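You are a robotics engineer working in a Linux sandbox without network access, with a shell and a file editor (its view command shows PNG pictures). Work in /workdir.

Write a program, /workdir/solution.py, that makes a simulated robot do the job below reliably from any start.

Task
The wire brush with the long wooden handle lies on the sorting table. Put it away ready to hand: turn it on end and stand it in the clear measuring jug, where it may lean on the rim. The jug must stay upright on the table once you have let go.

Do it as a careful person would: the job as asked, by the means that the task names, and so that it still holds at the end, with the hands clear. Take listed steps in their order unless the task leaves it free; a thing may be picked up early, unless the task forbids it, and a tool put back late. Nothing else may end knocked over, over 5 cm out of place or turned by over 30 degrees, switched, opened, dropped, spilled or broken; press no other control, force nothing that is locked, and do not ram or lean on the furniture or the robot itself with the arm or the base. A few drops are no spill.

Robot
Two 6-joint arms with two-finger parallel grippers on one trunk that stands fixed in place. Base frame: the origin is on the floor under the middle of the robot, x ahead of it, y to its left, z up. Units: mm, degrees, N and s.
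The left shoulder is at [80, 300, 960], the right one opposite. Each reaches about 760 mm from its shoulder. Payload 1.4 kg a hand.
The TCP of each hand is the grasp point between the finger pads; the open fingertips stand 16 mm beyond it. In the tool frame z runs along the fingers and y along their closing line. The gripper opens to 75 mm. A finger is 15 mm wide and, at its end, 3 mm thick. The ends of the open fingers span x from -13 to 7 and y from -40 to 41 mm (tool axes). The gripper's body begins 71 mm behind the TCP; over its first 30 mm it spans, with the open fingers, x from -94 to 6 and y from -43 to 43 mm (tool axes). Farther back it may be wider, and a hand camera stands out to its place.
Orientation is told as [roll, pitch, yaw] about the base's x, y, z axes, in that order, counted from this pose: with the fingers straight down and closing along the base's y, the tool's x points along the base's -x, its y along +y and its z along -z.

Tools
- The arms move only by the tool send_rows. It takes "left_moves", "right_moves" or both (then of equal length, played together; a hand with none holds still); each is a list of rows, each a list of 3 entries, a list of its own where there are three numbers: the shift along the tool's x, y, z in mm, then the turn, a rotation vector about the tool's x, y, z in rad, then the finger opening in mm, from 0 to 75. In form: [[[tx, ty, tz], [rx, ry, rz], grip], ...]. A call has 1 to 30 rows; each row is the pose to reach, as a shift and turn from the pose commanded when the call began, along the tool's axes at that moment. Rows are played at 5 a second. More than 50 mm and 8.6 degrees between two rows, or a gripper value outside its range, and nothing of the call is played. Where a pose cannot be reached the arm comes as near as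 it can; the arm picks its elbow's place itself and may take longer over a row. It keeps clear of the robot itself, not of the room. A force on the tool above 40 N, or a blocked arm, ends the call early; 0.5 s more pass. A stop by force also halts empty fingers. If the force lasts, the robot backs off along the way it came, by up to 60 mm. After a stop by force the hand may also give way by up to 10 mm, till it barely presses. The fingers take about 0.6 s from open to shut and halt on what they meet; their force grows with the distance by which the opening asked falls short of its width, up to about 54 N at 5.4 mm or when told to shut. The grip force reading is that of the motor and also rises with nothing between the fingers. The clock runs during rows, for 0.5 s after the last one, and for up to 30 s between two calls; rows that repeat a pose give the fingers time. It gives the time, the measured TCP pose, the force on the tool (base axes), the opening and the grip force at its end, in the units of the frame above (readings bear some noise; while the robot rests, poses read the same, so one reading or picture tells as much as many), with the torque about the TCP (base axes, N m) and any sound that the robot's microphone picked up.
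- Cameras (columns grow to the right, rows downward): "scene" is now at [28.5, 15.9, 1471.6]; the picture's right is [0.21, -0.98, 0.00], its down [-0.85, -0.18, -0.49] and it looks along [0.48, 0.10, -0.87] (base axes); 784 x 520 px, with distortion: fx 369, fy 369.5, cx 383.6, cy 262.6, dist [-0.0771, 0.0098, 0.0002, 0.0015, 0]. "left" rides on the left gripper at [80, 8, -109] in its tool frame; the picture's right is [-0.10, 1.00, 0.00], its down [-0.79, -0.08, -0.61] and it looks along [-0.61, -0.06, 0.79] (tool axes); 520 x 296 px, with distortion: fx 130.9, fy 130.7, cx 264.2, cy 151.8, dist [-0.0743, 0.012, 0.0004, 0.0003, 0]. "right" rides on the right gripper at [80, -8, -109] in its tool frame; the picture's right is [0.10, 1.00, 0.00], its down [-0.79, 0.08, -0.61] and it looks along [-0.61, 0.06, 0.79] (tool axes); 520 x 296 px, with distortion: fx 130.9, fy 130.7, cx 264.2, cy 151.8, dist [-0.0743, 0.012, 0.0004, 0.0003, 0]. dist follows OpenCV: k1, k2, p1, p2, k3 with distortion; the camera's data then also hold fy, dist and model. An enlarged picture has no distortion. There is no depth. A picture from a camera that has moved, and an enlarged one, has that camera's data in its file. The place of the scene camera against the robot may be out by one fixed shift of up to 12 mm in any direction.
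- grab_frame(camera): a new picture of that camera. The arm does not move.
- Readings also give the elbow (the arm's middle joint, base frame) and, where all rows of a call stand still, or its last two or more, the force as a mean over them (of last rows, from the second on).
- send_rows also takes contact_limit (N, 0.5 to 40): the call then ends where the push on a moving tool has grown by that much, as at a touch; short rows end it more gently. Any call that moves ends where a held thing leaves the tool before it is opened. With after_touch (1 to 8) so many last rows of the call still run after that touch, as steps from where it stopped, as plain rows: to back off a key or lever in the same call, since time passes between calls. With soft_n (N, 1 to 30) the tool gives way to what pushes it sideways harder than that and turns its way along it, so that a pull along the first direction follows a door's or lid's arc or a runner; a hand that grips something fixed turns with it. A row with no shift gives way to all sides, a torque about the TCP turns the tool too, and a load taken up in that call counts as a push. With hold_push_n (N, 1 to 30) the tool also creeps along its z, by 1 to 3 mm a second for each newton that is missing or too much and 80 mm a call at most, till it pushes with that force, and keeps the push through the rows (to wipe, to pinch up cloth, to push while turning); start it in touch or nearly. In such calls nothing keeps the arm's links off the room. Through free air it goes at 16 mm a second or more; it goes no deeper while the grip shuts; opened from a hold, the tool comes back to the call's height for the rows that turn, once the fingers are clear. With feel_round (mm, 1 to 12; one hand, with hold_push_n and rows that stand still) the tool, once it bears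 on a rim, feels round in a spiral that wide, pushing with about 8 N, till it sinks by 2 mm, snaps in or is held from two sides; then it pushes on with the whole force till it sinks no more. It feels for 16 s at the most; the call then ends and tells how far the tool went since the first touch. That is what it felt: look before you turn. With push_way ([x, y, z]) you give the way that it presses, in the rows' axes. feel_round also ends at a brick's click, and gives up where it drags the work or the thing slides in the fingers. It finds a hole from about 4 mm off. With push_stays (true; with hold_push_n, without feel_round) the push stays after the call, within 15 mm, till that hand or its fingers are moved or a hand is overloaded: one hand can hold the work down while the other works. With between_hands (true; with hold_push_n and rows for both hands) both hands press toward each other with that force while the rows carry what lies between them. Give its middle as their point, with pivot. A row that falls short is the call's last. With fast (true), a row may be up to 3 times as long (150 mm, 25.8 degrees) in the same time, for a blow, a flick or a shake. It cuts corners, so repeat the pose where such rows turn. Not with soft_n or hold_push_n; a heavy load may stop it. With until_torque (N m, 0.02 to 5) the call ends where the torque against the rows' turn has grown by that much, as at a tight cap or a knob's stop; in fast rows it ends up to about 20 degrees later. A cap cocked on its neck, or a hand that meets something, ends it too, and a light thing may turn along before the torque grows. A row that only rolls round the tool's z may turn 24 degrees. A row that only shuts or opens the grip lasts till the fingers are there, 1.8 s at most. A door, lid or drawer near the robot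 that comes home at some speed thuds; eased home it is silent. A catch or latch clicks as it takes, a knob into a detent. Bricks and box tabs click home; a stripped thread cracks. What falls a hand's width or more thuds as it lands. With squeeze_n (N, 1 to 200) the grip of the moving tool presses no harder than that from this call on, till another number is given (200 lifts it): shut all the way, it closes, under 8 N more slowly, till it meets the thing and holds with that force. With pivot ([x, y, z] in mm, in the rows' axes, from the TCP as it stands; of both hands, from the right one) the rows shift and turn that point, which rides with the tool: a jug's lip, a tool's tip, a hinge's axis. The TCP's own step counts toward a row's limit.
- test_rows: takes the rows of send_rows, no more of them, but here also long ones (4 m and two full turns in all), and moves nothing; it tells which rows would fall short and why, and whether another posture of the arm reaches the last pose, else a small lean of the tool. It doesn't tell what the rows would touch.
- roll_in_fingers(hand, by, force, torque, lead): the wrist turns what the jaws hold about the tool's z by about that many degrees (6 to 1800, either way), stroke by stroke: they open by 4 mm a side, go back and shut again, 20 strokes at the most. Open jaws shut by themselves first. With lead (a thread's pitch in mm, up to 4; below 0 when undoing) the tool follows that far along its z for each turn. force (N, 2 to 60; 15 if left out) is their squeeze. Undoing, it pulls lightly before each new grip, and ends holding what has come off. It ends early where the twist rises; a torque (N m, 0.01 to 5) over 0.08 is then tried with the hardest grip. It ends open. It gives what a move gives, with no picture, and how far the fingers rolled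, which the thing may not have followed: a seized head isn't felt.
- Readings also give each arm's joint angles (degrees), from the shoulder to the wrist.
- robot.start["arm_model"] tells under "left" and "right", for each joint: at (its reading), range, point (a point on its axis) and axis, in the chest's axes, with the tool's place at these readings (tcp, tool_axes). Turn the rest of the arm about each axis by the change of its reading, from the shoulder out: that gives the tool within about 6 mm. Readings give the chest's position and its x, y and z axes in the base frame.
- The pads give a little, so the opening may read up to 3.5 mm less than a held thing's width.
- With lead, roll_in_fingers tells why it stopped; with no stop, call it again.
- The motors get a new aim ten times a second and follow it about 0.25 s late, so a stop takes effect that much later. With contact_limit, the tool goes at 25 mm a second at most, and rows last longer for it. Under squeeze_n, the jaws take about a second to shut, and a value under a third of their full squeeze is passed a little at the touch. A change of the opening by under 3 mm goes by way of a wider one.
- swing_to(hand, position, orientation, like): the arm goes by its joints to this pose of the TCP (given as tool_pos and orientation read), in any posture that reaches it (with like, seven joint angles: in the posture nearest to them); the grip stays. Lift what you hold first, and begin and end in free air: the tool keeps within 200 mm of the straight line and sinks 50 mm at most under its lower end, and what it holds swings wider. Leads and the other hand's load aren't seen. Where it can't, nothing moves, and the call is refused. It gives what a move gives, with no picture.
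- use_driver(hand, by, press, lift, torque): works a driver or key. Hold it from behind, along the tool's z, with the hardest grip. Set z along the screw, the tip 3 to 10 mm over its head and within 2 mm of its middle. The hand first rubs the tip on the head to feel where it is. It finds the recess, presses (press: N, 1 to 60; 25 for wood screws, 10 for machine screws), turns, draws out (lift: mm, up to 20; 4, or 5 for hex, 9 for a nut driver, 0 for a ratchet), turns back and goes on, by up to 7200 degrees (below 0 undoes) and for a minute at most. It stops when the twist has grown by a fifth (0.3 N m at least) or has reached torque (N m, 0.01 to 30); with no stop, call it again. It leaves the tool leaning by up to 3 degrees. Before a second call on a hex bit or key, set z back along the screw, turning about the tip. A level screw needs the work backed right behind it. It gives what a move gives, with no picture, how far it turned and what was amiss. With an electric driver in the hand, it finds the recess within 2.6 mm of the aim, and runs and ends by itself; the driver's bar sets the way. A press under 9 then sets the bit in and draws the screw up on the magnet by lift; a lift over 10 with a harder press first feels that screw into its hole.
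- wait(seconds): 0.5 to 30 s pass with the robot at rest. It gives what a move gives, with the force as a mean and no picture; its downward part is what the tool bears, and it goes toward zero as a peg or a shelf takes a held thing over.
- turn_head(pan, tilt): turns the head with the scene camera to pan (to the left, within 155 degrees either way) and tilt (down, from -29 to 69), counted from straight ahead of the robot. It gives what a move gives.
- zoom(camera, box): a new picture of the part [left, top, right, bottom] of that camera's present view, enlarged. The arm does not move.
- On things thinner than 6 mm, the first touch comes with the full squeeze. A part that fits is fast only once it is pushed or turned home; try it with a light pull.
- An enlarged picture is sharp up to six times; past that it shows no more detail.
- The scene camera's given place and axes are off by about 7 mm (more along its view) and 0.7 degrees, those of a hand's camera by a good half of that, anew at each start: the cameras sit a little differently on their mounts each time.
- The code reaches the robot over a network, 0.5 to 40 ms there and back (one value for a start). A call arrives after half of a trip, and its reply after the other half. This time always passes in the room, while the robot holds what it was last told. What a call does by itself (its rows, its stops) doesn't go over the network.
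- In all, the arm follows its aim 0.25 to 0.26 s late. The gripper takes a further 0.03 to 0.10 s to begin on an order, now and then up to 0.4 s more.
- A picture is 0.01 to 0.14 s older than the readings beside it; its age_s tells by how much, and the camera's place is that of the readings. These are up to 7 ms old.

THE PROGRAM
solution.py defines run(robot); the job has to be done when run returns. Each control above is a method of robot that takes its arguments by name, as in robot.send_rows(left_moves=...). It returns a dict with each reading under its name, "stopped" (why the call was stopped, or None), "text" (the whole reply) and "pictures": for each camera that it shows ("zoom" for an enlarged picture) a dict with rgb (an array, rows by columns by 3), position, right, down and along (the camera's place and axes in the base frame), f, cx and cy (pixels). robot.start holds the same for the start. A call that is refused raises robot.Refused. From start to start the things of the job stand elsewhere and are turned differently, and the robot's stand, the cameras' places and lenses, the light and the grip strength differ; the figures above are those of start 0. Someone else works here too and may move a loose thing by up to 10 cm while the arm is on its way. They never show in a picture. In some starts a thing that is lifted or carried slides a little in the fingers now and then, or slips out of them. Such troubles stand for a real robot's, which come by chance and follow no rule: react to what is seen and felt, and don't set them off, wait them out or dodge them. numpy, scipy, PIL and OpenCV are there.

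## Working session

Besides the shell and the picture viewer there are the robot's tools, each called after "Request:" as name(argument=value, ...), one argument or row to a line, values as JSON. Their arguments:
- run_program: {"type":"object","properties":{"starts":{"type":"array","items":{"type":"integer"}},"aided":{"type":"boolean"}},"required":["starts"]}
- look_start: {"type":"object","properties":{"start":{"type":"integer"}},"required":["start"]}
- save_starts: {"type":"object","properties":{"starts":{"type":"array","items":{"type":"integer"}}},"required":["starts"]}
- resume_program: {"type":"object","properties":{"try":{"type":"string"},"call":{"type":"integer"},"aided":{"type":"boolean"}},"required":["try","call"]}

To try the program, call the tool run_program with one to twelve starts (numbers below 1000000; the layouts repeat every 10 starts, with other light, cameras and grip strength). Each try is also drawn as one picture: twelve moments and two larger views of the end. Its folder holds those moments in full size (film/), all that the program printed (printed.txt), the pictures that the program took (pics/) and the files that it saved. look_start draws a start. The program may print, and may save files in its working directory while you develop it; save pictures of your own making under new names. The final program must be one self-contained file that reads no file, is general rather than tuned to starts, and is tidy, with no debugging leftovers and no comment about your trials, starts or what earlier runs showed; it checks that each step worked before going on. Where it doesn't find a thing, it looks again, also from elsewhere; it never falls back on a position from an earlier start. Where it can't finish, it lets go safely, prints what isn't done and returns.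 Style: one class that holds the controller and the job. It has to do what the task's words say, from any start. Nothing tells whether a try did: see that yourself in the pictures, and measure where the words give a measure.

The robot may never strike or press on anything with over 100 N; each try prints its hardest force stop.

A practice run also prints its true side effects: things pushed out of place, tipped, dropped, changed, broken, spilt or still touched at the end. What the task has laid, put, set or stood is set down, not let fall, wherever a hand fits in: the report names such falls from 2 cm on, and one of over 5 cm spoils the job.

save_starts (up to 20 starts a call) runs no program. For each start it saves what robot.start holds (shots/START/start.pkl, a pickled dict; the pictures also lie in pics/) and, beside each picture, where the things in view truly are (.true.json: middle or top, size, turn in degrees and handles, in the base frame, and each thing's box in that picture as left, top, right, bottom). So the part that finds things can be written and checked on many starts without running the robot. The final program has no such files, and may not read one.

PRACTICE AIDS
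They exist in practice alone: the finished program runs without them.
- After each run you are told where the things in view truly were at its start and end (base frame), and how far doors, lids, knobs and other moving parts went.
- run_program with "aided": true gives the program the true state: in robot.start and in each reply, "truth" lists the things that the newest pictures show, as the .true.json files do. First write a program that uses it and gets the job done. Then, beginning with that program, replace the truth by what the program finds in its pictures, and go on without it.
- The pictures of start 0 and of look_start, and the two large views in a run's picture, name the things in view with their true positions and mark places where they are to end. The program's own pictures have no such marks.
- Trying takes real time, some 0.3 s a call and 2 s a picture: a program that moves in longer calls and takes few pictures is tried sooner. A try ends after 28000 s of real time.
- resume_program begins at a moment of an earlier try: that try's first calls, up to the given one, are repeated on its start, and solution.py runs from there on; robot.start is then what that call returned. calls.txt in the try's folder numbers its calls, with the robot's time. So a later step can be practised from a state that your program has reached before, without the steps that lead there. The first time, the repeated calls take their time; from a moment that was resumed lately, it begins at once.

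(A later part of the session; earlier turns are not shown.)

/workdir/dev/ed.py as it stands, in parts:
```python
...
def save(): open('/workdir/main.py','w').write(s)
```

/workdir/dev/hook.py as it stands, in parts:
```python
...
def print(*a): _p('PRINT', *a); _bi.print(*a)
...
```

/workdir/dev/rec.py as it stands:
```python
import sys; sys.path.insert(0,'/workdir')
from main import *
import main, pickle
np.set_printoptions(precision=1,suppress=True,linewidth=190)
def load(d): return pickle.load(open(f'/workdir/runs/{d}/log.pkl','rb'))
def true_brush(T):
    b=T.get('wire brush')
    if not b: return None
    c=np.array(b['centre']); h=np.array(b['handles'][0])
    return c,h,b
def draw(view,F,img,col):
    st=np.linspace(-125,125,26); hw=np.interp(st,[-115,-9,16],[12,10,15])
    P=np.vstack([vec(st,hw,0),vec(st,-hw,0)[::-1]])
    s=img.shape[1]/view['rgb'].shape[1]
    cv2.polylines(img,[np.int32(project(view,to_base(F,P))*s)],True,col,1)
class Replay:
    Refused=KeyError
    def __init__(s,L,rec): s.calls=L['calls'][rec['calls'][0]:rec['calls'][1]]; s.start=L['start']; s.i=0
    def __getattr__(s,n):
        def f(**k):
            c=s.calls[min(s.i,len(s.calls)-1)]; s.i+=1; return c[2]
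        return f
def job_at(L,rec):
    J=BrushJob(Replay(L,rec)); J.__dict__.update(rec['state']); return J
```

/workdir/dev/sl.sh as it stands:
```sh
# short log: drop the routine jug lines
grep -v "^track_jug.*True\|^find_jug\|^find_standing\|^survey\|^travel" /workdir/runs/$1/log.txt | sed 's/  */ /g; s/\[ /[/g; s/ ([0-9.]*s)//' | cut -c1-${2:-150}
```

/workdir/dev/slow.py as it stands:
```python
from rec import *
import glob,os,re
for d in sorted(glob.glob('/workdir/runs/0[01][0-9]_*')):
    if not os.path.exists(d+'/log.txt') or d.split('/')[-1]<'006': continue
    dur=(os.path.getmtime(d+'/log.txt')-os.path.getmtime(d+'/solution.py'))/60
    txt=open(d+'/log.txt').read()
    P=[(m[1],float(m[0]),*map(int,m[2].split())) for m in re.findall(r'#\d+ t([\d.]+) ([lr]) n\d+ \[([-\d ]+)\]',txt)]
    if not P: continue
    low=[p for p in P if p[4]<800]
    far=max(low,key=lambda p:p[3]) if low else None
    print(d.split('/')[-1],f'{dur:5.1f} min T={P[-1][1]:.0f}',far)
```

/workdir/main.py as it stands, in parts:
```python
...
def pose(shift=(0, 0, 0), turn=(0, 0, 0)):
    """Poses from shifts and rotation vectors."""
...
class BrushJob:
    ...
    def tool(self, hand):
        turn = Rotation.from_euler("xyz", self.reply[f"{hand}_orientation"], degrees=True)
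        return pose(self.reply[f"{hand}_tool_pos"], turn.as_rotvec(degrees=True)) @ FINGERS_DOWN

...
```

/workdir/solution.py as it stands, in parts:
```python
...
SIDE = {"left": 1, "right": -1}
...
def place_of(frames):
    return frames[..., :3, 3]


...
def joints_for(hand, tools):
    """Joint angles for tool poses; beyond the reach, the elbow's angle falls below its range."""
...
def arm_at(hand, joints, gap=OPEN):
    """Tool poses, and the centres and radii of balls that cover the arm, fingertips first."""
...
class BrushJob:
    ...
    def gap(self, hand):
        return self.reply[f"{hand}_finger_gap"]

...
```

```bash
cd /workdir; (cd dev; python slow.py | grep ^018); sh dev/sl.sh 018_start89 140 | grep -v "^pick\|^PRINT\| l n1[0-9] \| r n1[0-9] " | head -90
```

```text
018_start70   6.1 min T=128 ('r', 44.0, 415, 176, 747)
018_start77  10.0 min T=225 ('l', 111.9, 453, 230, 798)
018_start79   6.3 min T=134 ('l', 40.1, 387, 232, 757)
018_start84 103.0 min T=205 ('l', 85.4, 289, 279, 760)
018_start89  18.9 min T=494 ('l', 26.4, 586, 37, 794)
018_start90   6.4 min T=132 ('r', 49.7, 324, 136, 747)
018_start97  10.6 min T=242 ('l', 170.3, 393, 233, 757)
018_start99   5.6 min T=114 ('l', 41.5, 383, 233, 758)
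find_lying_brush #6 [667.7 -4.3] 150 err c [21.7 -3.3 0. ] h [22.5 -3.3 0. ] (33.0, 0.0) [0.88, 0.61, 0.6, 0.58]
choose_grasp #6 left at [70. 1.2 -5.9] z [-6.4 1.6 -7.5] x [7.7 1.3 -6.3] serves False q [-22.4 67.4 61. 12.2 -14.1 -1.8] room [27.4 21.3]
brush_below #9 err c [14.3 -21.3 2.7] h [14.2 -22.8 2.7] [(0.8, 0.83, 0.91)]
 #10 t21.6 l n3 [609 29 897] F[5 -2 2] g72.2 
 #12 t24.3 l n9 [609 29 803] F[1 -1 2] g72.2 
brush_below #13 err c [-3. -7. 5.2] h [-3. -7.5 7.3] [(0.77, 0.77, 1.0)]
 #15 t26.4 l n4 [586 37 794] F[6 -2 -1] g72.2 
brush_below #16 err c [-1.4 -8.7 5.6] h [-1.3 -8.9 8.4] [(0.72, 0.72, 1.0)]
 #18 t28.5 l n6 [583 25 751] F[-2 1 0] g72.2 
 #19 t29.6 l n3 [584 24 749] F[-7 4 3] g71.8 
 #20 t31.3 l n4 [585 23 749] F[-4 3 2] g29.6 BRUSH [646 -3 740] y151 t1 z720 
 #21 t33.5 l n7 [584 39 804] F[6 -3 -2] g0.0 BRUSH [602 -23 739] y159 t177 z716 
 #22 t35.2 l n4 [587 38 810] F[-1 0 -1] g50.3 BRUSH [601 -25 738] y159 t178 z715 
 #23 t36.7 l n5 [592 44 846] F[0 0 -2] g50.3 
find_lying_brush #30 [615. -23.7] 160 err c [14. 1.3 2. ] h [14.3 2. 1. ] (7.0, 180.0) [0.89, 0.82, 0.67, 0.64]
choose_grasp #30 left at [-40. -3.8 8.2] z [-7.7 2.7 -5.8] x [6.4 3.2 -6.9] serves False q [-25.1 81.7 43.4 1.5 -11.9 -22.7] room [3.2 2.7]
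brush_below #34 err c [21.8 -23.7 2.7] h [20.7 -25.7 -0.1] [(0.65, 0.91, 0.43)]
 #35 t59.4 l n3 [663 -9 883] F[5 -1 1] g50.3 
 #37 t62.2 l n9 [669 -12 783] F[-4 0 1] g50.3 
brush_below #38 err c [7. -14.6 7.9] h [7.7 -13.6 8.8] [(0.72, 0.79, 0.61)]
 #40 t64.2 l n4 [654 -27 776] F[10 -3 -3] g50.3 
brush_below #41 err c [16.4 -18.3 5.9] h [16.8 -18.7 8.4] [(0.68, 0.66, 0.7)]
 #43 t66.0 l n5 [660 -54 766] F[-8 5 6] g50.3 BRUSH [603 -35 738] y160 t176 z714 
 #44 t68.2 l n8 [662 -19 813] F[-6 2 0] g50.3 BRUSH [594 -30 738] y160 t178 z715 
find_lying_brush #52 [608. -29.] 160 err c [14. 1. 2.] h [13.5 1.4 1. ] (7.0, 180.0) [0.88, 0.82, 0.66, 0.58]
choose_grasp #52 left at [-40.3 -1.8 8.8] z [-7.3 2.6 -6.3] x [6.6 0.5 -7.5] serves False q [-27.4 82.4 38.5 8.7 -9.5 -7.8] room [6.7 4.1]
brush_below #56 err c [9.8 -20.4 4.8] h [9.2 -21.1 4.8] [(0.67, 0.92, 0.48)]
 #57 t91.3 l n3 [648 -14 883] F[-10 5 0] g56.6 
 #59 t93.9 l n8 [658 -22 794] F[4 -2 0] g56.6 
brush_below #60 err c [15.6 -20.7 8. ] h [14.7 -21.5 7.1] [(0.78, 0.79, 0.7)]
 #62 t95.9 l n4 [644 -48 784] F[6 -2 0] g56.6 
 #63 t97.0 l n3 [641 -47 785] F[-3 2 -1] g56.6 
 #64 t98.1 l n3 [642 -47 793] F[5 -2 -1] g56.6 
brush_below #65 err c [20.8 -22.4 4. ] h [20.3 -23. 4.7] [(0.71, 0.69, 0.7)]
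 #67 t100.2 l n6 [642 -57 752] F[0 0 0] g56.6 
 #68 t102.5 l n9 [644 -39 837] F[7 -4 -1] g56.6 
find_lying_brush #76 [608.1 -29.1] 160 err c [14.1 0.9 2. ] h [13.7 1.1 1. ] (7.0, 180.0) [0.87, 0.78, 0.66, 0.6]
choose_grasp #76 left at [-40.3 -1.8 8.8] z [-7.3 2.6 -6.3] x [6.6 0.5 -7.5] serves False q [-27.3 82.6 38.1 8.9 -9.6 -7.7] room [6.8 4.1]
brush_below #80 err c [9.8 -19.7 4.5] h [9.2 -20.4 4.4] [(0.66, 0.92, 0.45)]
 #81 t125.4 l n3 [650 -15 889] F[2 0 2] g56.6 
 #83 t128.1 l n9 [660 -21 786] F[5 -2 0] g56.6 
brush_below #84 err c [6.5 -15.7 8.3] h [5.8 -16.4 8.4] [(0.75, 0.79, 0.66)]
 #86 t130.1 l n4 [638 -46 776] F[8 -4 -2] g56.6 
 #87 t131.3 l n3 [641 -45 791] F[-8 5 -1] g56.6 
brush_below #88 err c [15.3 -18.1 4.8] h [14.8 -18.7 5.3] [(0.74, 0.73, 0.7)]
 #90 t133.3 l n6 [640 -57 754] F[-4 1 2] g56.6 
 #91 t135.4 l n8 [643 -38 836] F[4 -1 -2] g56.6 
find_lying_brush #99 [608.1 -29.1] 160 err c [14.1 0.9 2. ] h [13.6 1.2 1. ] (7.0, 180.0) [0.88, 0.79, 0.66, 0.58]
choose_grasp #99 left at [-40.3 -1.8 8.8] z [-7.3 2.6 -6.3] x [6.6 0.5 -7.5] serves False q [-27.4 82.5 38.2 8.8 -9.5 -7.7] room [6.4 4.1]
brush_below #103 err c [10. -19.9 3.7] h [9.2 -20.8 3.3] [(0.66, 0.92, 0.45)]
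 #104 t158.0 l n3 [648 -15 885] F[-12 8 0] g56.6 
 #106 t160.6 l n8 [657 -20 791] F[-5 2 1] g56.6 
brush_below #107 err c [6.8 -16.7 7.4] h [6.2 -17.4 7.7] [(0.76, 0.8, 0.66)]
 #109 t162.5 l n4 [645 -48 791] F[-2 1 2] g56.6 
brush_below #110 err c [20.3 -22.5 2.3] h [19.9 -22.9 3.4] [(0.73, 0.72, 0.7)]
 #112 t164.2 l n3 [646 -47 790] F[-6 3 0] g56.6 
 #113 t165.3 l n3 [644 -47 789] F[-2 1 0] g56.6 
 #114 t166.4 l n3 [645 -46 792] F[3 -2 -1] g56.6 
brush_below #115 err c [23.3 -22.7 2.3] h [22.8 -23.2 3.3] [(0.71, 0.69, 0.7)]
 #117 t168.4 l n6 [641 -57 749] F[-2 1 2] g56.6 
 #118 t170.7 l n9 [645 -38 835] F[8 -4 -1] g56.6 
find_lying_brush #126 [607.9 -29.1] 160 err c [13.9 0.9 2. ] h [13.5 1.2 1. ] (7.0, 180.0) [0.88, 0.77, 0.66, 0.58]
choose_grasp #126 left at [-40.3 -1.8 8.8] z [-7.3 2.6 -6.3] x [6.6 0.5 -7.5] serves False q [-27.4 82.5 38.4 8.8 -9.5 -7.7] room [6.3 4.1]
brush_below #130 err c [11.1 -20.6 3.6] h [10.3 -21.4 3.2] [(0.66, 0.92, 0.45)]
 #131 t193.5 l n3 [649 -16 882] F[13 -5 2] g56.6 
 #133 t196.1 l n8 [659 -21 799] F[-11 3 2] g56.6 
 #134 t197.2 l n3 [658 -19 784] F[-12 5 2] g56.6 
brush_below #135 err c [8.6 -14.6 8.9] h [7.8 -15.1 8. ] [(0.77, 0.79, 0.68)]
 #137 t199.1 l n4 [644 -47 784] F[0 0 -1] g56.6 
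brush_below #138 err c [10.7 -18.5 4.6] h [10.5 -18.6 6.3] [(0.72, 0.72, 0.68)]
 #140 t201.2 l n6 [641 -57 749] F[0 1 2] g56.6 
 #141 t202.3 l n3 [643 -59 748] F[-6 3 6] g56.6 
 #142 t203.4 l n3 [644 -61 747] F[-4 2 6] g56.6 
 #143 t205.7 l n9 [643 -40 814] F[-7 3 -1] g56.6 
find_lying_brush #151 [608. -29.1] 160 err c [14. 0.9 2. ] h [13.6 1.3 1. ] (7.0, 180.0) [0.87, 0.76, 0.66, 0.58]
choose_grasp #151 left at [-40.3 -1.8 8.8] z [-7.3 2.6 -6.3] x [6.6 0.5 -7.5] serves False q [-27.4 82.5 38.3 8.8 -9.5 -7.7] room [6.5 4.1]
brush_below #155 err c [7.9 -19. 4.4] h [7.2 -19.7 4.3] [(0.67, 0.92, 0.48)]
 #156 t228.5 l n3 [650 -15 885] F[2 0 2] g56.6 
 #158 t231.2 l n9 [658 -21 791] F[-5 3 1] g56.6 
brush_below #159 err c [12.9 -16.6 10.7] h [11.2 -18.8 8.2] [(0.76, 0.77, 0.7)]
 #161 t233.2 l n4 [646 -48 792] F[-4 3 2] g56.6 
brush_below #162 err c [17.7 -20.6 5. ] h [16.8 -21.7 4.6] [(0.72, 0.72, 0.68)]
 #164 t235.2 l n6 [643 -57 749] F[2 -1 3] g56.6 
 #165 t236.3 l n3 [644 -58 747] F[-11 7 7] g56.6 
 #166 t237.5 l n3 [644 -59 747] F[-2 2 5] g56.6 
 #167 t239.8 l n9 [643 -42 820] F[0 0 -2] g56.6 
find_lying_brush #175 [608.1 -29.1] 160 err c [14.1 0.9 2. ] h [13.7 1.3 1. ] (7.0, 180.0) [0.87, 0.79, 0.66, 0.59]
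choose_grasp #175 left at [-40.3 -1.8 8.8] z [-7.3 2.6 -6.3] x [6.6 0.5 -7.5] serves False q [-27.3 82.5 38.2 8.8 -9.5 -7.7] room [6.5 4.1]
brush_below #178 err c [13.1 -21.2 3.5] h [12. -22.6 2.2] [(0.65, 0.92, 0.43)]
 #179 t261.7 l n3 [648 -14 885] F[-8 3 0] g56.6 
```

```bash
cd /workdir; sh dev/sl.sh 018_start97 140 | grep -v "^pick\| l n1[0-9] \| r n1[0-9] " | head -66; echo; sh dev/sl.sh 018_start77 140 | grep -B12 "not get down"
```

```text
find_lying_brush #6 [614.9 4.2] 150 err c [10.9 -9.8 0. ] h [10.7 -9.8 0. ] (33.0, 0.0) [0.85, 0.64, 0.62, 0.59]
choose_grasp #6 left at [70. 1.2 -5.9] z [-6.4 1.6 -7.5] x [7.7 1.3 -6.3] serves False q [-23.8 56. 84.6 -0.3 -13.1 -3. ] room [25.9 21.3]
brush_below #9 err c [22.6 -21.9 8.6] h [21.4 -23.2 9.9] [(0.81, 0.83, 0.95)]
 #10 t21.5 l n3 [566 42 896] F[-5 2 -1] g72.0 
 #12 t24.1 l n8 [568 40 803] F[2 0 1] g72.0 BRUSH [609 -53 740] y146 t0 z720 
brush_below #13 err c [5.5 -16. 11.2] h [3.6 -17.1 14.6] [(0.89, 0.85, 0.91)]
PRINT Setback: the brush is no longer where it was.
 #14 t25.9 l n5 [571 49 839] F[2 -1 -2] g72.0 
find_lying_brush #23 [619. -64.6] 146 err c [10. -11.6 0. ] h [9.7 -11.6 0. ] (33.0, 0.0) [0.78, 0.65, 0.56, 0.54]
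choose_grasp #23 left at [39.4 3.6 -4.7] z [-7.1 3.5 -6. ] x [6.9 5.2 -5.1] serves False q [-24.6 72.1 60. 1. -28. -26.8] room [-7.2 8.2]
brush_below #26 err c [35.1 -33.4 3.1] h [33.5 -35.3 3.2] [(0.81, 0.87, 0.86)]
 #27 t47.1 l n4 [616 -15 891] F[-12 5 0] g56.0 
 #29 t49.9 l n9 [625 -20 792] F[-5 1 2] g56.0 
brush_below #30 err c [21.1 -29. 5.8] h [19.1 -30.1 9.5] [(0.83, 0.83, 0.91)]
 #32 t51.9 l n4 [608 -30 783] F[9 -3 -2] g56.0 
brush_below #33 err c [10. -19.9 9.6] h [8.2 -20.3 14.2] [(0.77, 0.79, 0.93)]
 #35 t54.0 l n4 [598 -22 789] F[7 -3 -2] g56.0 
brush_below #36 err c [9.5 -14.5 10. ] h [8.2 -14.2 15.1] [(0.79, 0.8, 0.98)]
 #38 t56.2 l n6 [588 -47 762] F[0 0 3] g56.0 
 #39 t57.3 l n3 [589 -48 761] F[6 0 5] g55.7 
 #40 t58.4 l n3 [588 -47 762] F[3 1 4] g55.7 
PRINT Setback: the fingers do not get down beside the brush.
 #41 t60.5 l n8 [594 1 798] F[3 -1 -3] g56.0 
find_lying_brush #51 [619. -64.7] 146 err c [10. -11.7 0. ] h [9.7 -11.6 0. ] (33.0, 0.0) [0.79, 0.78, 0.64, 0.57]
choose_grasp #51 left at [38.7 3.5 -4.7] z [-6.5 3.3 -6.8] x [7.1 5.9 -3.9] serves False q [-24.9 75.4 49.7 14.1 -25.6 -30.8] room [-3.5 7.2
brush_below #54 err c [27.1 -25.2 6. ] h [25.4 -26.8 6.8] [(0.83, 0.86, 0.93)]
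 #55 t82.4 l n3 [598 -4 883] F[-6 2 1] g61.0 
 #57 t85.0 l n8 [611 -12 798] F[1 0 1] g61.0 
brush_below #58 err c [11.3 -18.8 6.8] h [9.6 -19.5 10.6] [(0.82, 0.85, 0.93)]
 #60 t87.0 l n4 [593 -19 784] F[8 -3 -1] g61.0 
brush_below #61 err c [7.3 -17.2 9.3] h [5.7 -17.3 14.1] [(0.81, 0.82, 0.89)]
 #63 t89.0 l n6 [589 -45 763] F[-8 6 4] g61.0 
 #64 t90.4 l n4 [589 -46 762] F[4 3 7] g60.8 
 #65 t91.5 l n3 [589 -47 763] F[6 3 5] g60.8 
PRINT Setback: the fingers do not get down beside the brush.
 #66 t93.6 l n8 [580 -7 795] F[4 -2 -3] g61.0 
find_lying_brush #75 [618.6 -64.4] 146 err c [9.6 -11.4 0. ] h [9.3 -11.4 0. ] (33.0, 0.0) [0.8, 0.78, 0.65, 0.57]
choose_grasp #75 left at [38.7 3.5 -4.7] z [-6.5 3.3 -6.8] x [7.1 5.9 -3.9] serves False q [-24.9 75.3 49.9 14.1 -25.7 -30.7] room [-3.8 7.2
brush_below #78 err c [21.7 -21.7 8.2] h [20. -23.2 9.7] [(0.82, 0.86, 0.91)]
 #79 t115.0 l n3 [599 -4 888] F[-8 2 -1] g61.0 
 #81 t117.7 l n9 [611 -10 790] F[-10 3 1] g61.0 
brush_below #82 err c [10. -18.5 5.4] h [8.3 -19.3 9. ] [(0.81, 0.85, 0.86)]
 #84 t119.6 l n4 [593 -19 788] F[8 -3 -1] g61.0 
brush_below #85 err c [5.7 -16.4 6.2] h [4.2 -16.7 10.1] [(0.82, 0.82, 0.98)]
 #87 t121.6 l n6 [587 -48 765] F[0 0 1] g61.0 
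 #88 t122.7 l n3 [585 -50 762] F[7 0 6] g60.8 JUG [503 -72 792] y133 t0 z720 
 #89 t123.9 l n3 [584 -50 763] F[5 0 4] g60.8 
PRINT Setback: the fingers do not get down beside the brush.
 #90 t126.0 l n8 [581 2 797] F[-1 0 -2] g61.0 JUG [502 -72 792] y134 t0 z720 
find_lying_brush #97 [618.8 -64.5] 146 err c [9.8 -11.5 0. ] h [9.6 -11.3 0. ] (33.0, 0.0) [0.8, 0.79, 0.63, 0.58]
choose_grasp #97 left at [40. 3.7 -4.7] z [-6.4 4.7 -6. ] x [7.7 4. -5.1] serves False q [-23.5 78. 46.3 13.7 -35.7 -17.6] room [-9. 8.2]
brush_below #100 err c [21.7 -25.2 3.5] h [19.9 -26.9 4.8] [(0.85, 0.89, 0.91)]
 #101 t146.3 l n3 [594 -2 885] F[4 -1 0] g50.1 
 #103 t148.8 l n8 [604 -7 795] F[0 -1 0] g50.1 
 #104 t150.0 l n3 [603 -5 785] F[5 -2 -1] g50.1 
 #105 t151.1 l n3 [602 -6 794] F[13 -4 -2] g50.1 
brush_below #106 err c [10.5 -21.8 9.9] h [8.7 -22. 15.2] [(0.89, 0.86, 1.0)]
 #108 t153.0 l n4 [599 -24 797] F[-6 2 0] g50.1 
brush_below #109 err c [9. -19.5 7.2] h [7.1 -20.3 11.3] [(0.85, 0.83, 0.95)]
 #111 t155.0 l n6 [586 -52 758] F[-2 3 3] g50.1 BRUSH [608 -55 740] y145 t0 z720 
 #112 t156.1 l n3 [587 -52 758] F[12 0 4] g49.8 
 #113 t157.4 l n3 [586 -51 759] F[13 -2 0] g49.8 
 #114 t158.9 l n4 [589 -58 767] F[1 0 3] g30.0 BRUSH [608 -67 743] y145 t20 z719 JUG [502 -73 792] y134 t0 z720 
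 #115 t161.1 l n8 [600 -12 799] F[11 -4 -3] g30.0 BRUSH [613 -24 772] y145 t20 z735 
brush_in_fingers #116 [27.6 -2.8 1.5] turn [-0.7 -1. -0.8] was [40. 3.7 -4.7] err c [8.3 -6.5 11.9] h [5. -10.6 17.4] (0.74, 0.76, 0.64)
lay_down

 #32 t57.5 l n14 [630 37 888] F[-14 6 -1] g72.1 
brush_below #33 err c [14.7 -26.6 3.3] h [15. -25. 3.6] [(0.75, 0.91, 0.59)]
 #34 t59.1 l n4 [623 21 882] F[6 -2 0] g72.1 
 #36 t61.9 l n8 [635 16 797] F[9 -3 0] g72.1 
brush_below #37 err c [25.2 -35.5 3.5] h [25.3 -34.3 3.4] [(0.8, 0.87, 0.73)]
 #39 t64.1 l n4 [632 1 791] F[1 0 1] g72.1 
 #40 t65.2 l n3 [632 2 791] F[7 -5 0] g72.1 
 #41 t66.3 l n3 [630 1 790] F[2 -1 0] g72.1 
brush_below #42 err c [26.3 -37.4 4.8] h [26.6 -35.7 4.5] [(0.83, 0.87, 0.75)]
 #44 t68.4 l n6 [634 0 748] F[-7 4 3] g72.1 
 #45 t69.6 l n3 [635 0 747] F[-6 3 5] g71.8 
 #46 t70.7 l n3 [637 -2 747] F[-10 4 5] g71.8 
PRINT Setback: the fingers do not get down beside the brush.
```

```bash
cd /workdir; cd dev; cat > zcor.py <<'E'
from rec import *
import glob
rows=[]
for d in sorted(glob.glob('/workdir/runs/008_*')+glob.glob('/workdir/runs/01[3-8]_*')):
    run=d.split('/')[-1]
    L=load(run); last=None; first=None
    for r in L['rec']:
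        if r['name']=='choose_grasp': first=None
        if r['name']=='brush_below' and r['out'] is not None:
            last=r; first=first or r
        if r['name']=='brush_in_fingers' and last is not None:
            st=r['state']; hand=st['hand']
            J=job_at(L,r)
            g0=inv(st['held'])[:3,3]
            # z error of seen brush at the grasp station
            ze=lambda q:(q['out']@inv(st['held']))[2,3]-(q['args'][1]@inv(st['held']))[2,3]
            # reading when closing
            k=r['calls'][0]-3; J2=job_at(L,r); J2.reply=L['calls'][k][2]
            if hand+'_tool_pos' not in J2.reply: last=None; continue
            miss=J2.tool(hand)[2,3]-(last['args'][1]@inv(st['held']))[2,3]
            if r['out'] is not None:
                g1=(inv(r['out'])@J.tool(hand))[:3,3]; dz=(pose(turn=(st['rest'][1],0,0))[:3,:3]@(g1-g0))[2]
                rows.append((ze(first),ze(last),miss,dz,st['rest'][0],g0[0]))
            last=None
R=np.array(rows); np.save('/tmp/z.npy',R)
for name,m in (('stand head',(R[:,4]==33)&(R[:,5]>0)),('stand handle',(R[:,4]==33)&(R[:,5]<0)),('other',R[:,4]!=33)):
    A=R[m]; y=A[:,3]-A[:,2]
    print(name,len(A),'ze',A[:,1].mean().round(1),A[:,1].std().round(1),'dz-miss',y.mean().round(1),y.std().round(1),'corr',np.corrcoef(A[:,1],y)[0,1].round(2),'fit',[round(v,2) for v in np.polyfit(A[:,1],y,1)])
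    print(np.c_[A[:,1],A[:,2],A[:,3]][np.argsort(A[:,1])].T.round().astype(int))
E
time python zcor.py; sh sl.sh 018_start84 | grep -v "^pick\| l n1[0-9] \| r n1[0-9] \|^brush_" | sed -n '8,48p'; grep -n "track_jug" ../runs/018_start84/log.txt | cut -c1-170
```

```text
stand head 25 ze 1.4 4.6 dz-miss -2.3 5.8 corr -0.64 fit [np.float64(-0.81), np.float64(-1.17)]
[[-9 -8 -3 -3 -2 -1 -1 -1  0  0  1  2  3  3  3  3  4  4  4  4  5  5  5  5 14]
 [-1 -1 -2  6 -1  3 -2  1  5  3  2  1  2  0  1  3  5  5  2  5  6 11  6  3  5]
 [15  6 -1  2  2 -2  3 -1 -1 -3  3  2 -3 -7  3 -6 -4 -5 -1  5  5  6 -4 -1 -1]]
stand handle 44 ze -1.9 3.4 dz-miss -0.1 5.7 corr -0.62 fit [np.float64(-1.04), np.float64(-2.06)]
[[ -9  -8  -7  -6  -6  -6  -6  -5  -5  -5  -4  -4  -4  -4  -4  -4  -4  -3  -3  -2  -2  -2  -2  -2  -1  -1  -1  -1   0   0   0   0   0   1   1   1   1   2   2   3   3   4   5   6]
 [ -2   1   4   2  -1   1   0   0   0   2   1   0  -2  -1   0   2  -1   0  -1   0   2   2   0   0  -2   0   0  -2   0   3   5   0   0   0   1  -1   1   4   0   0   0   0   1  -1]
 [  3   2   3   2  -2  11   1   4   2   5   5   3   2   3   6   6   2  -2   6   2   2   7   6   7   2   1  -2  -6   8   1  -2   4   0 -10 -10   2  -9  -6 -12  -4  -8 -11  -8  -4]]
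other 7 ze -1.1 4.7 dz-miss -1.9 4.4 corr -0.9 fit [np.float64(-0.83), np.float64(-2.79)]
[[-10  -4  -3  -1   0   5   5]
 [  4   1   2   2  10   9   6]
 [ 10   1   3   1   3   3   0]]
lay_down
 #20 t35.5 r n9 [446 -94 813] F[6 3 -1] g29.4 BRUSH [500 -141 803] y138 t4 z775 
 #21 t37.2 r n6 [448 -92 762] F[0 0 1] g29.4 BRUSH [502 -140 753] y137 t4 z726 
 #22 t38.3 r n3 [448 -93 752] F[0 0 0] g29.4 BRUSH [502 -140 743] y137 t4 z716 
 #23 t39.4 r n3 [451 -93 748] F[-1 0 3] g29.4 BRUSH [505 -140 741] y137 t4 z715 
 #24 t40.5 r n3 [457 -93 746] F[-2 -1 4] g29.4 BRUSH [512 -141 741] y137 t4 z720 
 #25 t41.6 r n3 [457 -93 746] F[-1 0 1] g29.4 BRUSH [511 -141 741] y137 t4 z719 
 #26 t43.2 r n4 [455 -92 745] F[0 0 1] g72.3 BRUSH [511 -141 740] y137 t0 z720 
 #27 t45.5 r n9 [449 -97 837] F[1 0 -2] g72.3 
find_lying_brush #33 [525. -150.8] 138 err c [14. -9.8 0. ] h [14.5 -8.6 0. ] (33.0, 0.0) [0.89, 0.59, 0.57, 0.53]
choose_grasp #33 left at [70. 0. -6.] z [-5. 0. -8.7] x [8.7 -0. -5. ] serves False q [-44.6 65.7 59.3 25. 1.3 -2.2] room [48.6 27.6]
 #38 t66.4 l n3 [469 -106 896] F[1 0 0] g71.9 
 #40 t69.1 l n8 [466 -106 805] F[0 0 1] g71.9 
 #43 t71.2 l n6 [460 -104 748] F[0 0 2] g71.9 
 #44 t72.9 l n4 [459 -103 745] F[-2 3 2] g29.0 BRUSH [510 -143 740] y137 t0 z720 
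 #45 t74.8 l n7 [455 -95 801] F[0 0 -3] g29.0 BRUSH [504 -136 792] y137 t3 z765 
lay_down
 #49 t85.4 l n6 [289 279 760] F[0 -1 0] g29.0 BRUSH [289 213 756] y91 t3 z730 
 #50 t86.5 l n3 [289 279 750] F[1 -1 0] g29.0 BRUSH [289 213 746] y91 t3 z720 
 #51 t87.6 l n3 [290 278 743] F[0 0 4] g29.0 BRUSH [291 212 740] y91 t3 z716 
 #52 t88.8 l n3 [292 275 741] F[-3 1 16] g29.0 BRUSH [292 209 740] y91 t1 z720 
 #53 t90.7 l n4 [292 275 741] F[-1 0 1] g71.9 BRUSH [292 209 740] y91 t0 z720 
 #54 t93.0 l n9 [288 279 839] F[0 0 -2] g71.9 
find_lying_brush #60 [291.1 210.8] 92 err c [-0.9 1.8 0. ] h [0.5 1.8 0. ] (33.0, 0.0) [0.81, 0.58, 0.57, 0.53]
choose_grasp #60 left at [-70. 0. -6.] z [3.4 0. -9.4] x [9.4 -0. 3.4] serves True q [-47.4 44. 108.7 42.7 12.9 39. ] room [38.8 24.5]
 #64 t110.7 l n3 [288 133 897] F[-2 3 -1] g71.9 
track_jug #65 False [453. 89.9] err [4.8 2.9] yaw 1 [(0.38, 0.0, 0.0), (0.32, 0.13, 0.16), (0.26, 0.3, 0.19)]
 #66 t113.2 l n8 [288 132 802] F[-1 0 2] g71.9 
 #69 t115.3 l n6 [286 132 746] F[0 0 1] g71.9 
 #70 t117.0 l n4 [286 132 746] F[0 0 2] g20.5 BRUSH [292 210 740] y90 t0 z720 
 #71 t119.0 l n7 [285 134 816] F[1 0 -1] g0.0 BRUSH [291 203 740] y92 t0 z720 
PRINT Setback: the brush slipped out of the fingers.
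 #72 t120.7 l n4 [285 133 816] F[1 0 -1] g49.8 
 #73 t122.2 l n5 [284 133 848] F[1 0 -1] g49.8 
find_lying_brush #79 [289.6 205.4] 93 err c [-1.4 2.4 0. ] h [0. 2.4 0. ] (33.0, 0.0) [0.8, 0.65, 0.58, 0.57]
choose_grasp #79 left at [-70. 0. -6.] z [3.4 0. -9.4] x [9.4 -0. 3.4] serves True q [-47.9 44.7 107.2 43.7 12.6 37.8] room [38.6 24.5]
 #83 t140.6 l n3 [287 128 897] F[0 1 0] g71.9 
PRINT Setback: the jug is no longer where it was.
find_lying_brush #90 [289.5 205.1] 93 err c [-1.5 2.1 0. ] h [-0.1 2.1 0. ] (33.0, 0.0) [0.8, 0.57, 0.55, 0.52]
choose_grasp #90 left at [-85. 0. -6.] z [3.4 0. -9.4] x [9.4 -0. 3.4] serves True q [-49.5 46.6 103.4 46. 12.1 36.3] room [38.1 24.5]
 #94 t158.5 l n3 [288 112 897] F[-3 4 0] g71.9 
15:track_jug #11 (0.4s) True [452.6  90.1] err [4.3 3.1] yaw 5 [(0.62, 0.62, 1.0), (0.61, 0.61, 1.0), (0.29, 0.29, 1.0)]
48:track_jug #39 (0.4s) True [452.8  86.8] err [ 4.5 -0.2] yaw -9 [(0.54, 0.69, 0.15), (0.54, 0.64, 0.15), (0.31, 0.51, 0.1)]
79:track_jug #65 (0.3s) False [453.   89.9] err [4.8 2.9] yaw 1 [(0.38, 0.0, 0.0), (0.32, 0.13, 0.16), (0.26, 0.3, 0.19)]
102:track_jug #84 (0.3s) True [415.7  84.3] err [-32.5  -2.7] yaw 96 [(0.4, 0.0, 0.0), (0.27, 0.42, 0.07), (0.26, 0.27, 0.02)]
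118:track_jug #95 (0.3s) False [452.9  89.4] err [4.6 2.4] yaw 5 [(0.39, 0.0, 0.0), (0.31, 0.17, 0.35), (0.29, 0.18, 0.02)]
132:track_jug #106 (0.3s) True [447.9  84.5] err [-0.3 -2.5] yaw 5 [(0.6, 0.6, 1.0), (0.59, 0.59, 1.0), (0.28, 0.28, 1.0)]
142:track_jug #116 (0.3s) True [447.3  82.1] err [-0.9 -4.9] yaw 5 [(0.48, 0.51, 0.85), (0.47, 0.51, 0.84), (0.33, 0.33, 1.0)]
real	0m3.058s
user	0m0.863s
sys	0m1.294s
```

```bash
cd /workdir; grep -c wait runs/018_*/calls.txt; grep -h "^track_jug.*True" runs/00[78]*/log.txt runs/01*/log.txt | python -c "
import sys,re
for l in sys.stdin:
    m=re.search(r'\[\(([\d.]+), ([-\d.]+), ([\d.]+)\)',l)
    if m and (float(m[2])<=0.45 or float(m[3])<0.1): print(l.strip()[:120])
"; cd dev; cat > wake.py <<'E'
from rec import *
import glob,os,json
for d in sorted(glob.glob('/workdir/runs/008_*')+glob.glob('/workdir/runs/01[34578]_*')):
    run=d.split('/')[-1]; lay=int(run.split('start')[1])%10
    if lay not in (0,4,7,9,2): continue
    dur=(os.path.getmtime(d+'/log.txt')-os.path.getmtime(d+'/solution.py'))/60
    L=load(run)
    B=np.array([t['centre'] for t in L['start']['truth'] if t['name']=='buckle'])
    r=[r for r in L['rec'] if r['name']=='choose_grasp'][0]; J=job_at(L,r)
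    best={}; T=0
    for n,kw,o,tr in L['calls']:
        if n!='send_rows': continue
        J.reply=o; T=o['t']
        for h in SIDE:
            t=J.tool(h); _,c,rad=arm_at(h,joints_for(h,t),J.gap(h))
            D=norm(c[:,None]-B,axis=-1).min(1)-rad
            for k,v in (('tcp',norm(place_of(t)-B,axis=1).min()),('fing',D[:8].min()),('body',D[8:16].min()),('cam',D[16:18].min()),('arm',D[18:].min())):
                if place_of(t)[2]<870 or k=='tcp' and T>8: best[k]=min(best.get(k,1e9),v)
        b=tr['wire brush']; a=np.radians(b['yaw']); P=np.array(b['centre'])+np.outer([-133,0,133],[np.cos(a),np.sin(a),0])
        if b['tilt']<20: best['brush']=min(best.get('brush',1e9),norm(P[:,None]-B,axis=-1).min())
    print(run,'SLOW' if dur/T>0.15 else 'fast',{k:int(v) for k,v in best.items()})
E
python wake.py | sort -k2,2
```

```text
runs/018_start70/calls.txt:0
runs/018_start77/calls.txt:0
runs/018_start79/calls.txt:0
runs/018_start84/calls.txt:0
runs/018_start89/calls.txt:0
runs/018_start90/calls.txt:0
runs/018_start97/calls.txt:0
runs/018_start99/calls.txt:0
track_jug #30 (0.3s) True [443.4   8. ] err [-1.9  2.5] yaw 22 [(0.39, 0.43, 0.9), (0.38, 0.43, 0.91), (0.33, 0.33, 0.8)
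track_jug #34 (0.4s) True [441.6  13.7] err [-3.7  8.3] yaw 0 [(0.39, 0.4, 0.92), (0.36, 0.43, 0.93), (0.32, 0.33, 0.82)
track_jug #69 (0.3s) True [502.  -18.5] err [10.  -0.6] yaw 0 [(0.45, 0.42, 0.83), (0.45, 0.42, 0.83), (0.29, 0.37, 0.43
track_jug #37 (0.4s) True [510.4 -34.1] err [ 18.4 -16.2] yaw -120 [(0.4, 0.44, 0.86), (0.4, 0.44, 0.85), (0.26, 0.26, 1
track_jug #63 (0.4s) True [501.6 -21.7] err [ 9.6 -3.7] yaw -87 [(0.46, 0.45, 0.99), (0.46, 0.45, 0.99), (0.3, 0.3, 1.0)
track_jug #78 (0.3s) True [861.8  -9.9] err [284.9  85.1] yaw -33 [(0.45, 0.45, 1.0), (0.45, 0.45, 1.0), (0.34, 0.34, 1.
track_jug #109 (0.3s) True [861.9  -9.9] err [285.   85.1] yaw -41 [(0.44, 0.44, 1.0), (0.41, 0.41, 1.0), (0.34, 0.34, 1
track_jug #84 (0.3s) True [415.7  84.3] err [-32.5  -2.7] yaw 96 [(0.4, 0.0, 0.0), (0.27, 0.42, 0.07), (0.26, 0.27, 0.02
track_jug #111 (0.3s) True [518.  -73.2] err [11.5  0.6] yaw 22 [(0.47, 0.45, 0.92), (0.47, 0.45, 0.92), (0.38, 0.48, 0.
track_jug #28 (0.4s) True [515.9 -90.2] err [ 3.4 -9. ] yaw 173 [(0.42, 0.42, 1.0), (0.41, 0.41, 1.0), (0.35, 0.35, 0.92
track_jug #31 (0.4s) True [516.2 -91. ] err [ 3.7 -9.8] yaw 143 [(0.41, 0.39, 0.97), (0.4, 0.39, 0.97), (0.36, 0.41, 0.7
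track_jug #34 (0.4s) True [516.1 -90.6] err [ 3.5 -9.3] yaw 173 [(0.4, 0.4, 0.96), (0.4, 0.39, 0.96), (0.3, 0.32, 0.73)]
track_jug #56 (0.3s) True [516.2 -90.3] err [ 3.6 -9. ] yaw 173 [(0.41, 0.41, 1.0), (0.4, 0.4, 1.0), (0.34, 0.34, 0.86)]
track_jug #59 (0.3s) True [516.2 -90.4] err [ 3.6 -9.1] yaw 173 [(0.41, 0.4, 0.98), (0.41, 0.4, 0.98), (0.31, 0.31, 1.0)
track_jug #80 (0.3s) True [516.  -90.2] err [ 3.4 -8.9] yaw 173 [(0.41, 0.41, 1.0), (0.41, 0.41, 1.0), (0.36, 0.37, 0.89
track_jug #83 (0.3s) True [516.  -90.5] err [ 3.5 -9.2] yaw 173 [(0.41, 0.39, 0.96), (0.41, 0.39, 0.96), (0.35, 0.31, 0.
track_jug #102 (0.3s) True [515.8 -90.6] err [ 4.1 -8.5] yaw -150 [(0.42, 0.42, 1.0), (0.42, 0.42, 1.0), (0.34, 0.37, 0.
track_jug #107 (0.3s) True [515.7 -89.8] err [ 3.9 -7.7] yaw 172 [(0.41, 0.39, 0.97), (0.34, 0.35, 0.66), (0.33, 0.32, 0
track_jug #15 (0.4s) True [512.  -74.6] err [ 5.5 -0.9] yaw -48 [(0.42, 0.42, 1.0), (0.42, 0.42, 1.0), (0.31, 0.33, 0.73
track_jug #64 (0.4s) True [503.  -78.6] err [-3.4 -4.9] yaw 1 [(0.4, 0.45, 0.93), (0.4, 0.45, 0.93), (0.35, 0.36, 0.78)]
008_start40 SLOW {'brush': 210, 'tcp': 280, 'fing': 216, 'body': 190, 'cam': 317, 'arm': 269}
008_start44 SLOW {'brush': 197, 'tcp': 252, 'fing': 180, 'body': 142, 'cam': 266, 'arm': 151}
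008_start47 SLOW {'brush': 192, 'tcp': 238, 'fing': 180, 'body': 172, 'cam': 132, 'arm': 171}
008_start49 SLOW {'brush': 193, 'tcp': 270, 'fing': 203, 'body': 168, 'cam': 137, 'arm': 181}
013_start109 SLOW {'brush': 180, 'tcp': 293, 'fing': 249, 'body': 222, 'cam': 135, 'arm': 222}
014_start159 SLOW {'brush': 177, 'tcp': 287, 'fing': 244, 'body': 217, 'cam': 129, 'arm': 216}
014_start50 SLOW {'brush': 195, 'tcp': 288, 'fing': 252, 'body': 267, 'cam': 312, 'arm': 350}
014_start54 SLOW {'brush': 172, 'tcp': 232, 'fing': 161, 'body': 122, 'cam': 250, 'arm': 139}
014_start57 SLOW {'brush': 231, 'tcp': 273, 'fing': 200, 'body': 174, 'cam': 161, 'arm': 164}
015_start67 SLOW {'brush': 220, 'tcp': 262, 'fing': 193, 'body': 173, 'cam': 148, 'arm': 163}
017_start70 SLOW {'brush': 189, 'tcp': 288, 'fing': 254, 'body': 254, 'cam': 367, 'arm': 331}
017_start77 SLOW {'brush': 187, 'tcp': 236, 'fing': 180, 'body': 171, 'cam': 130, 'arm': 167}
017_start79 SLOW {'brush': 202, 'tcp': 244, 'fing': 171, 'body': 161, 'cam': 158, 'arm': 172}
017_start80 SLOW {'brush': 177, 'tcp': 284, 'fing': 249, 'body': 256, 'cam': 370, 'arm': 336}
017_start87 SLOW {'brush': 195, 'tcp': 244, 'fing': 184, 'body': 175, 'cam': 135, 'arm': 171}
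017_start89 SLOW {'brush': 183, 'tcp': 262, 'fing': 220, 'body': 197, 'cam': 107, 'arm': 190}
017_start90 SLOW {'brush': 181, 'tcp': 289, 'fing': 253, 'body': 255, 'cam': 371, 'arm': 333}
017_start99 SLOW {'brush': 461, 'tcp': 281, 'fing': 229, 'body': 213, 'cam': 133, 'arm': 226}
018_start84 SLOW {'brush': 188, 'tcp': 247, 'fing': 203, 'body': 205, 'cam': 118, 'arm': 209}
008_start42 fast {'brush': 576, 'tcp': 279, 'fing': 710, 'body': 751, 'cam': 724, 'arm': 775}
013_start102 fast {'brush': 512, 'tcp': 276, 'fing': 497, 'body': 492, 'cam': 605, 'arm': 571}
013_start40 fast {'brush': 238, 'tcp': 286, 'fing': 250, 'body': 253, 'cam': 361, 'arm': 333}
014_start127 fast {'brush': 219, 'tcp': 271, 'fing': 213, 'body': 199, 'cam': 160, 'arm': 198}
014_start52 fast {'brush': 575, 'tcp': 276, 'fing': 706, 'body': 748, 'cam': 721, 'arm': 775}
015_start60 fast {'brush': 598, 'tcp': 289, 'fing': 557, 'body': 553, 'cam': 586, 'arm': 601}
015_start69 fast {'brush': 461, 'tcp': 295, 'fing': 440, 'body': 442, 'cam': 470, 'arm': 353}
018_start70 fast {'brush': 247, 'tcp': 269, 'fing': 268, 'body': 271, 'cam': 350, 'arm': 336}
018_start77 fast {'brush': 475, 'tcp': 266, 'fing': 286, 'body': 297, 'cam': 253, 'arm': 346}
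018_start79 fast {'brush': 207, 'tcp': 278, 'fing': 231, 'body': 222, 'cam': 187, 'arm': 244}
018_start89 fast {'brush': 461, 'tcp': 266, 'fing': 428, 'body': 418, 'cam': 390, 'arm': 353}
018_start90 fast {'brush': 225, 'tcp': 288, 'fing': 342, 'body': 348, 'cam': 393, 'arm': 359}
018_start97 fast {'brush': 298, 'tcp': 262, 'fing': 217, 'body': 193, 'cam': 192, 'arm': 194}
018_start99 fast {'brush': 225, 'tcp': 290, 'fing': 229, 'body': 220, 'cam': 187, 'arm': 241}
```

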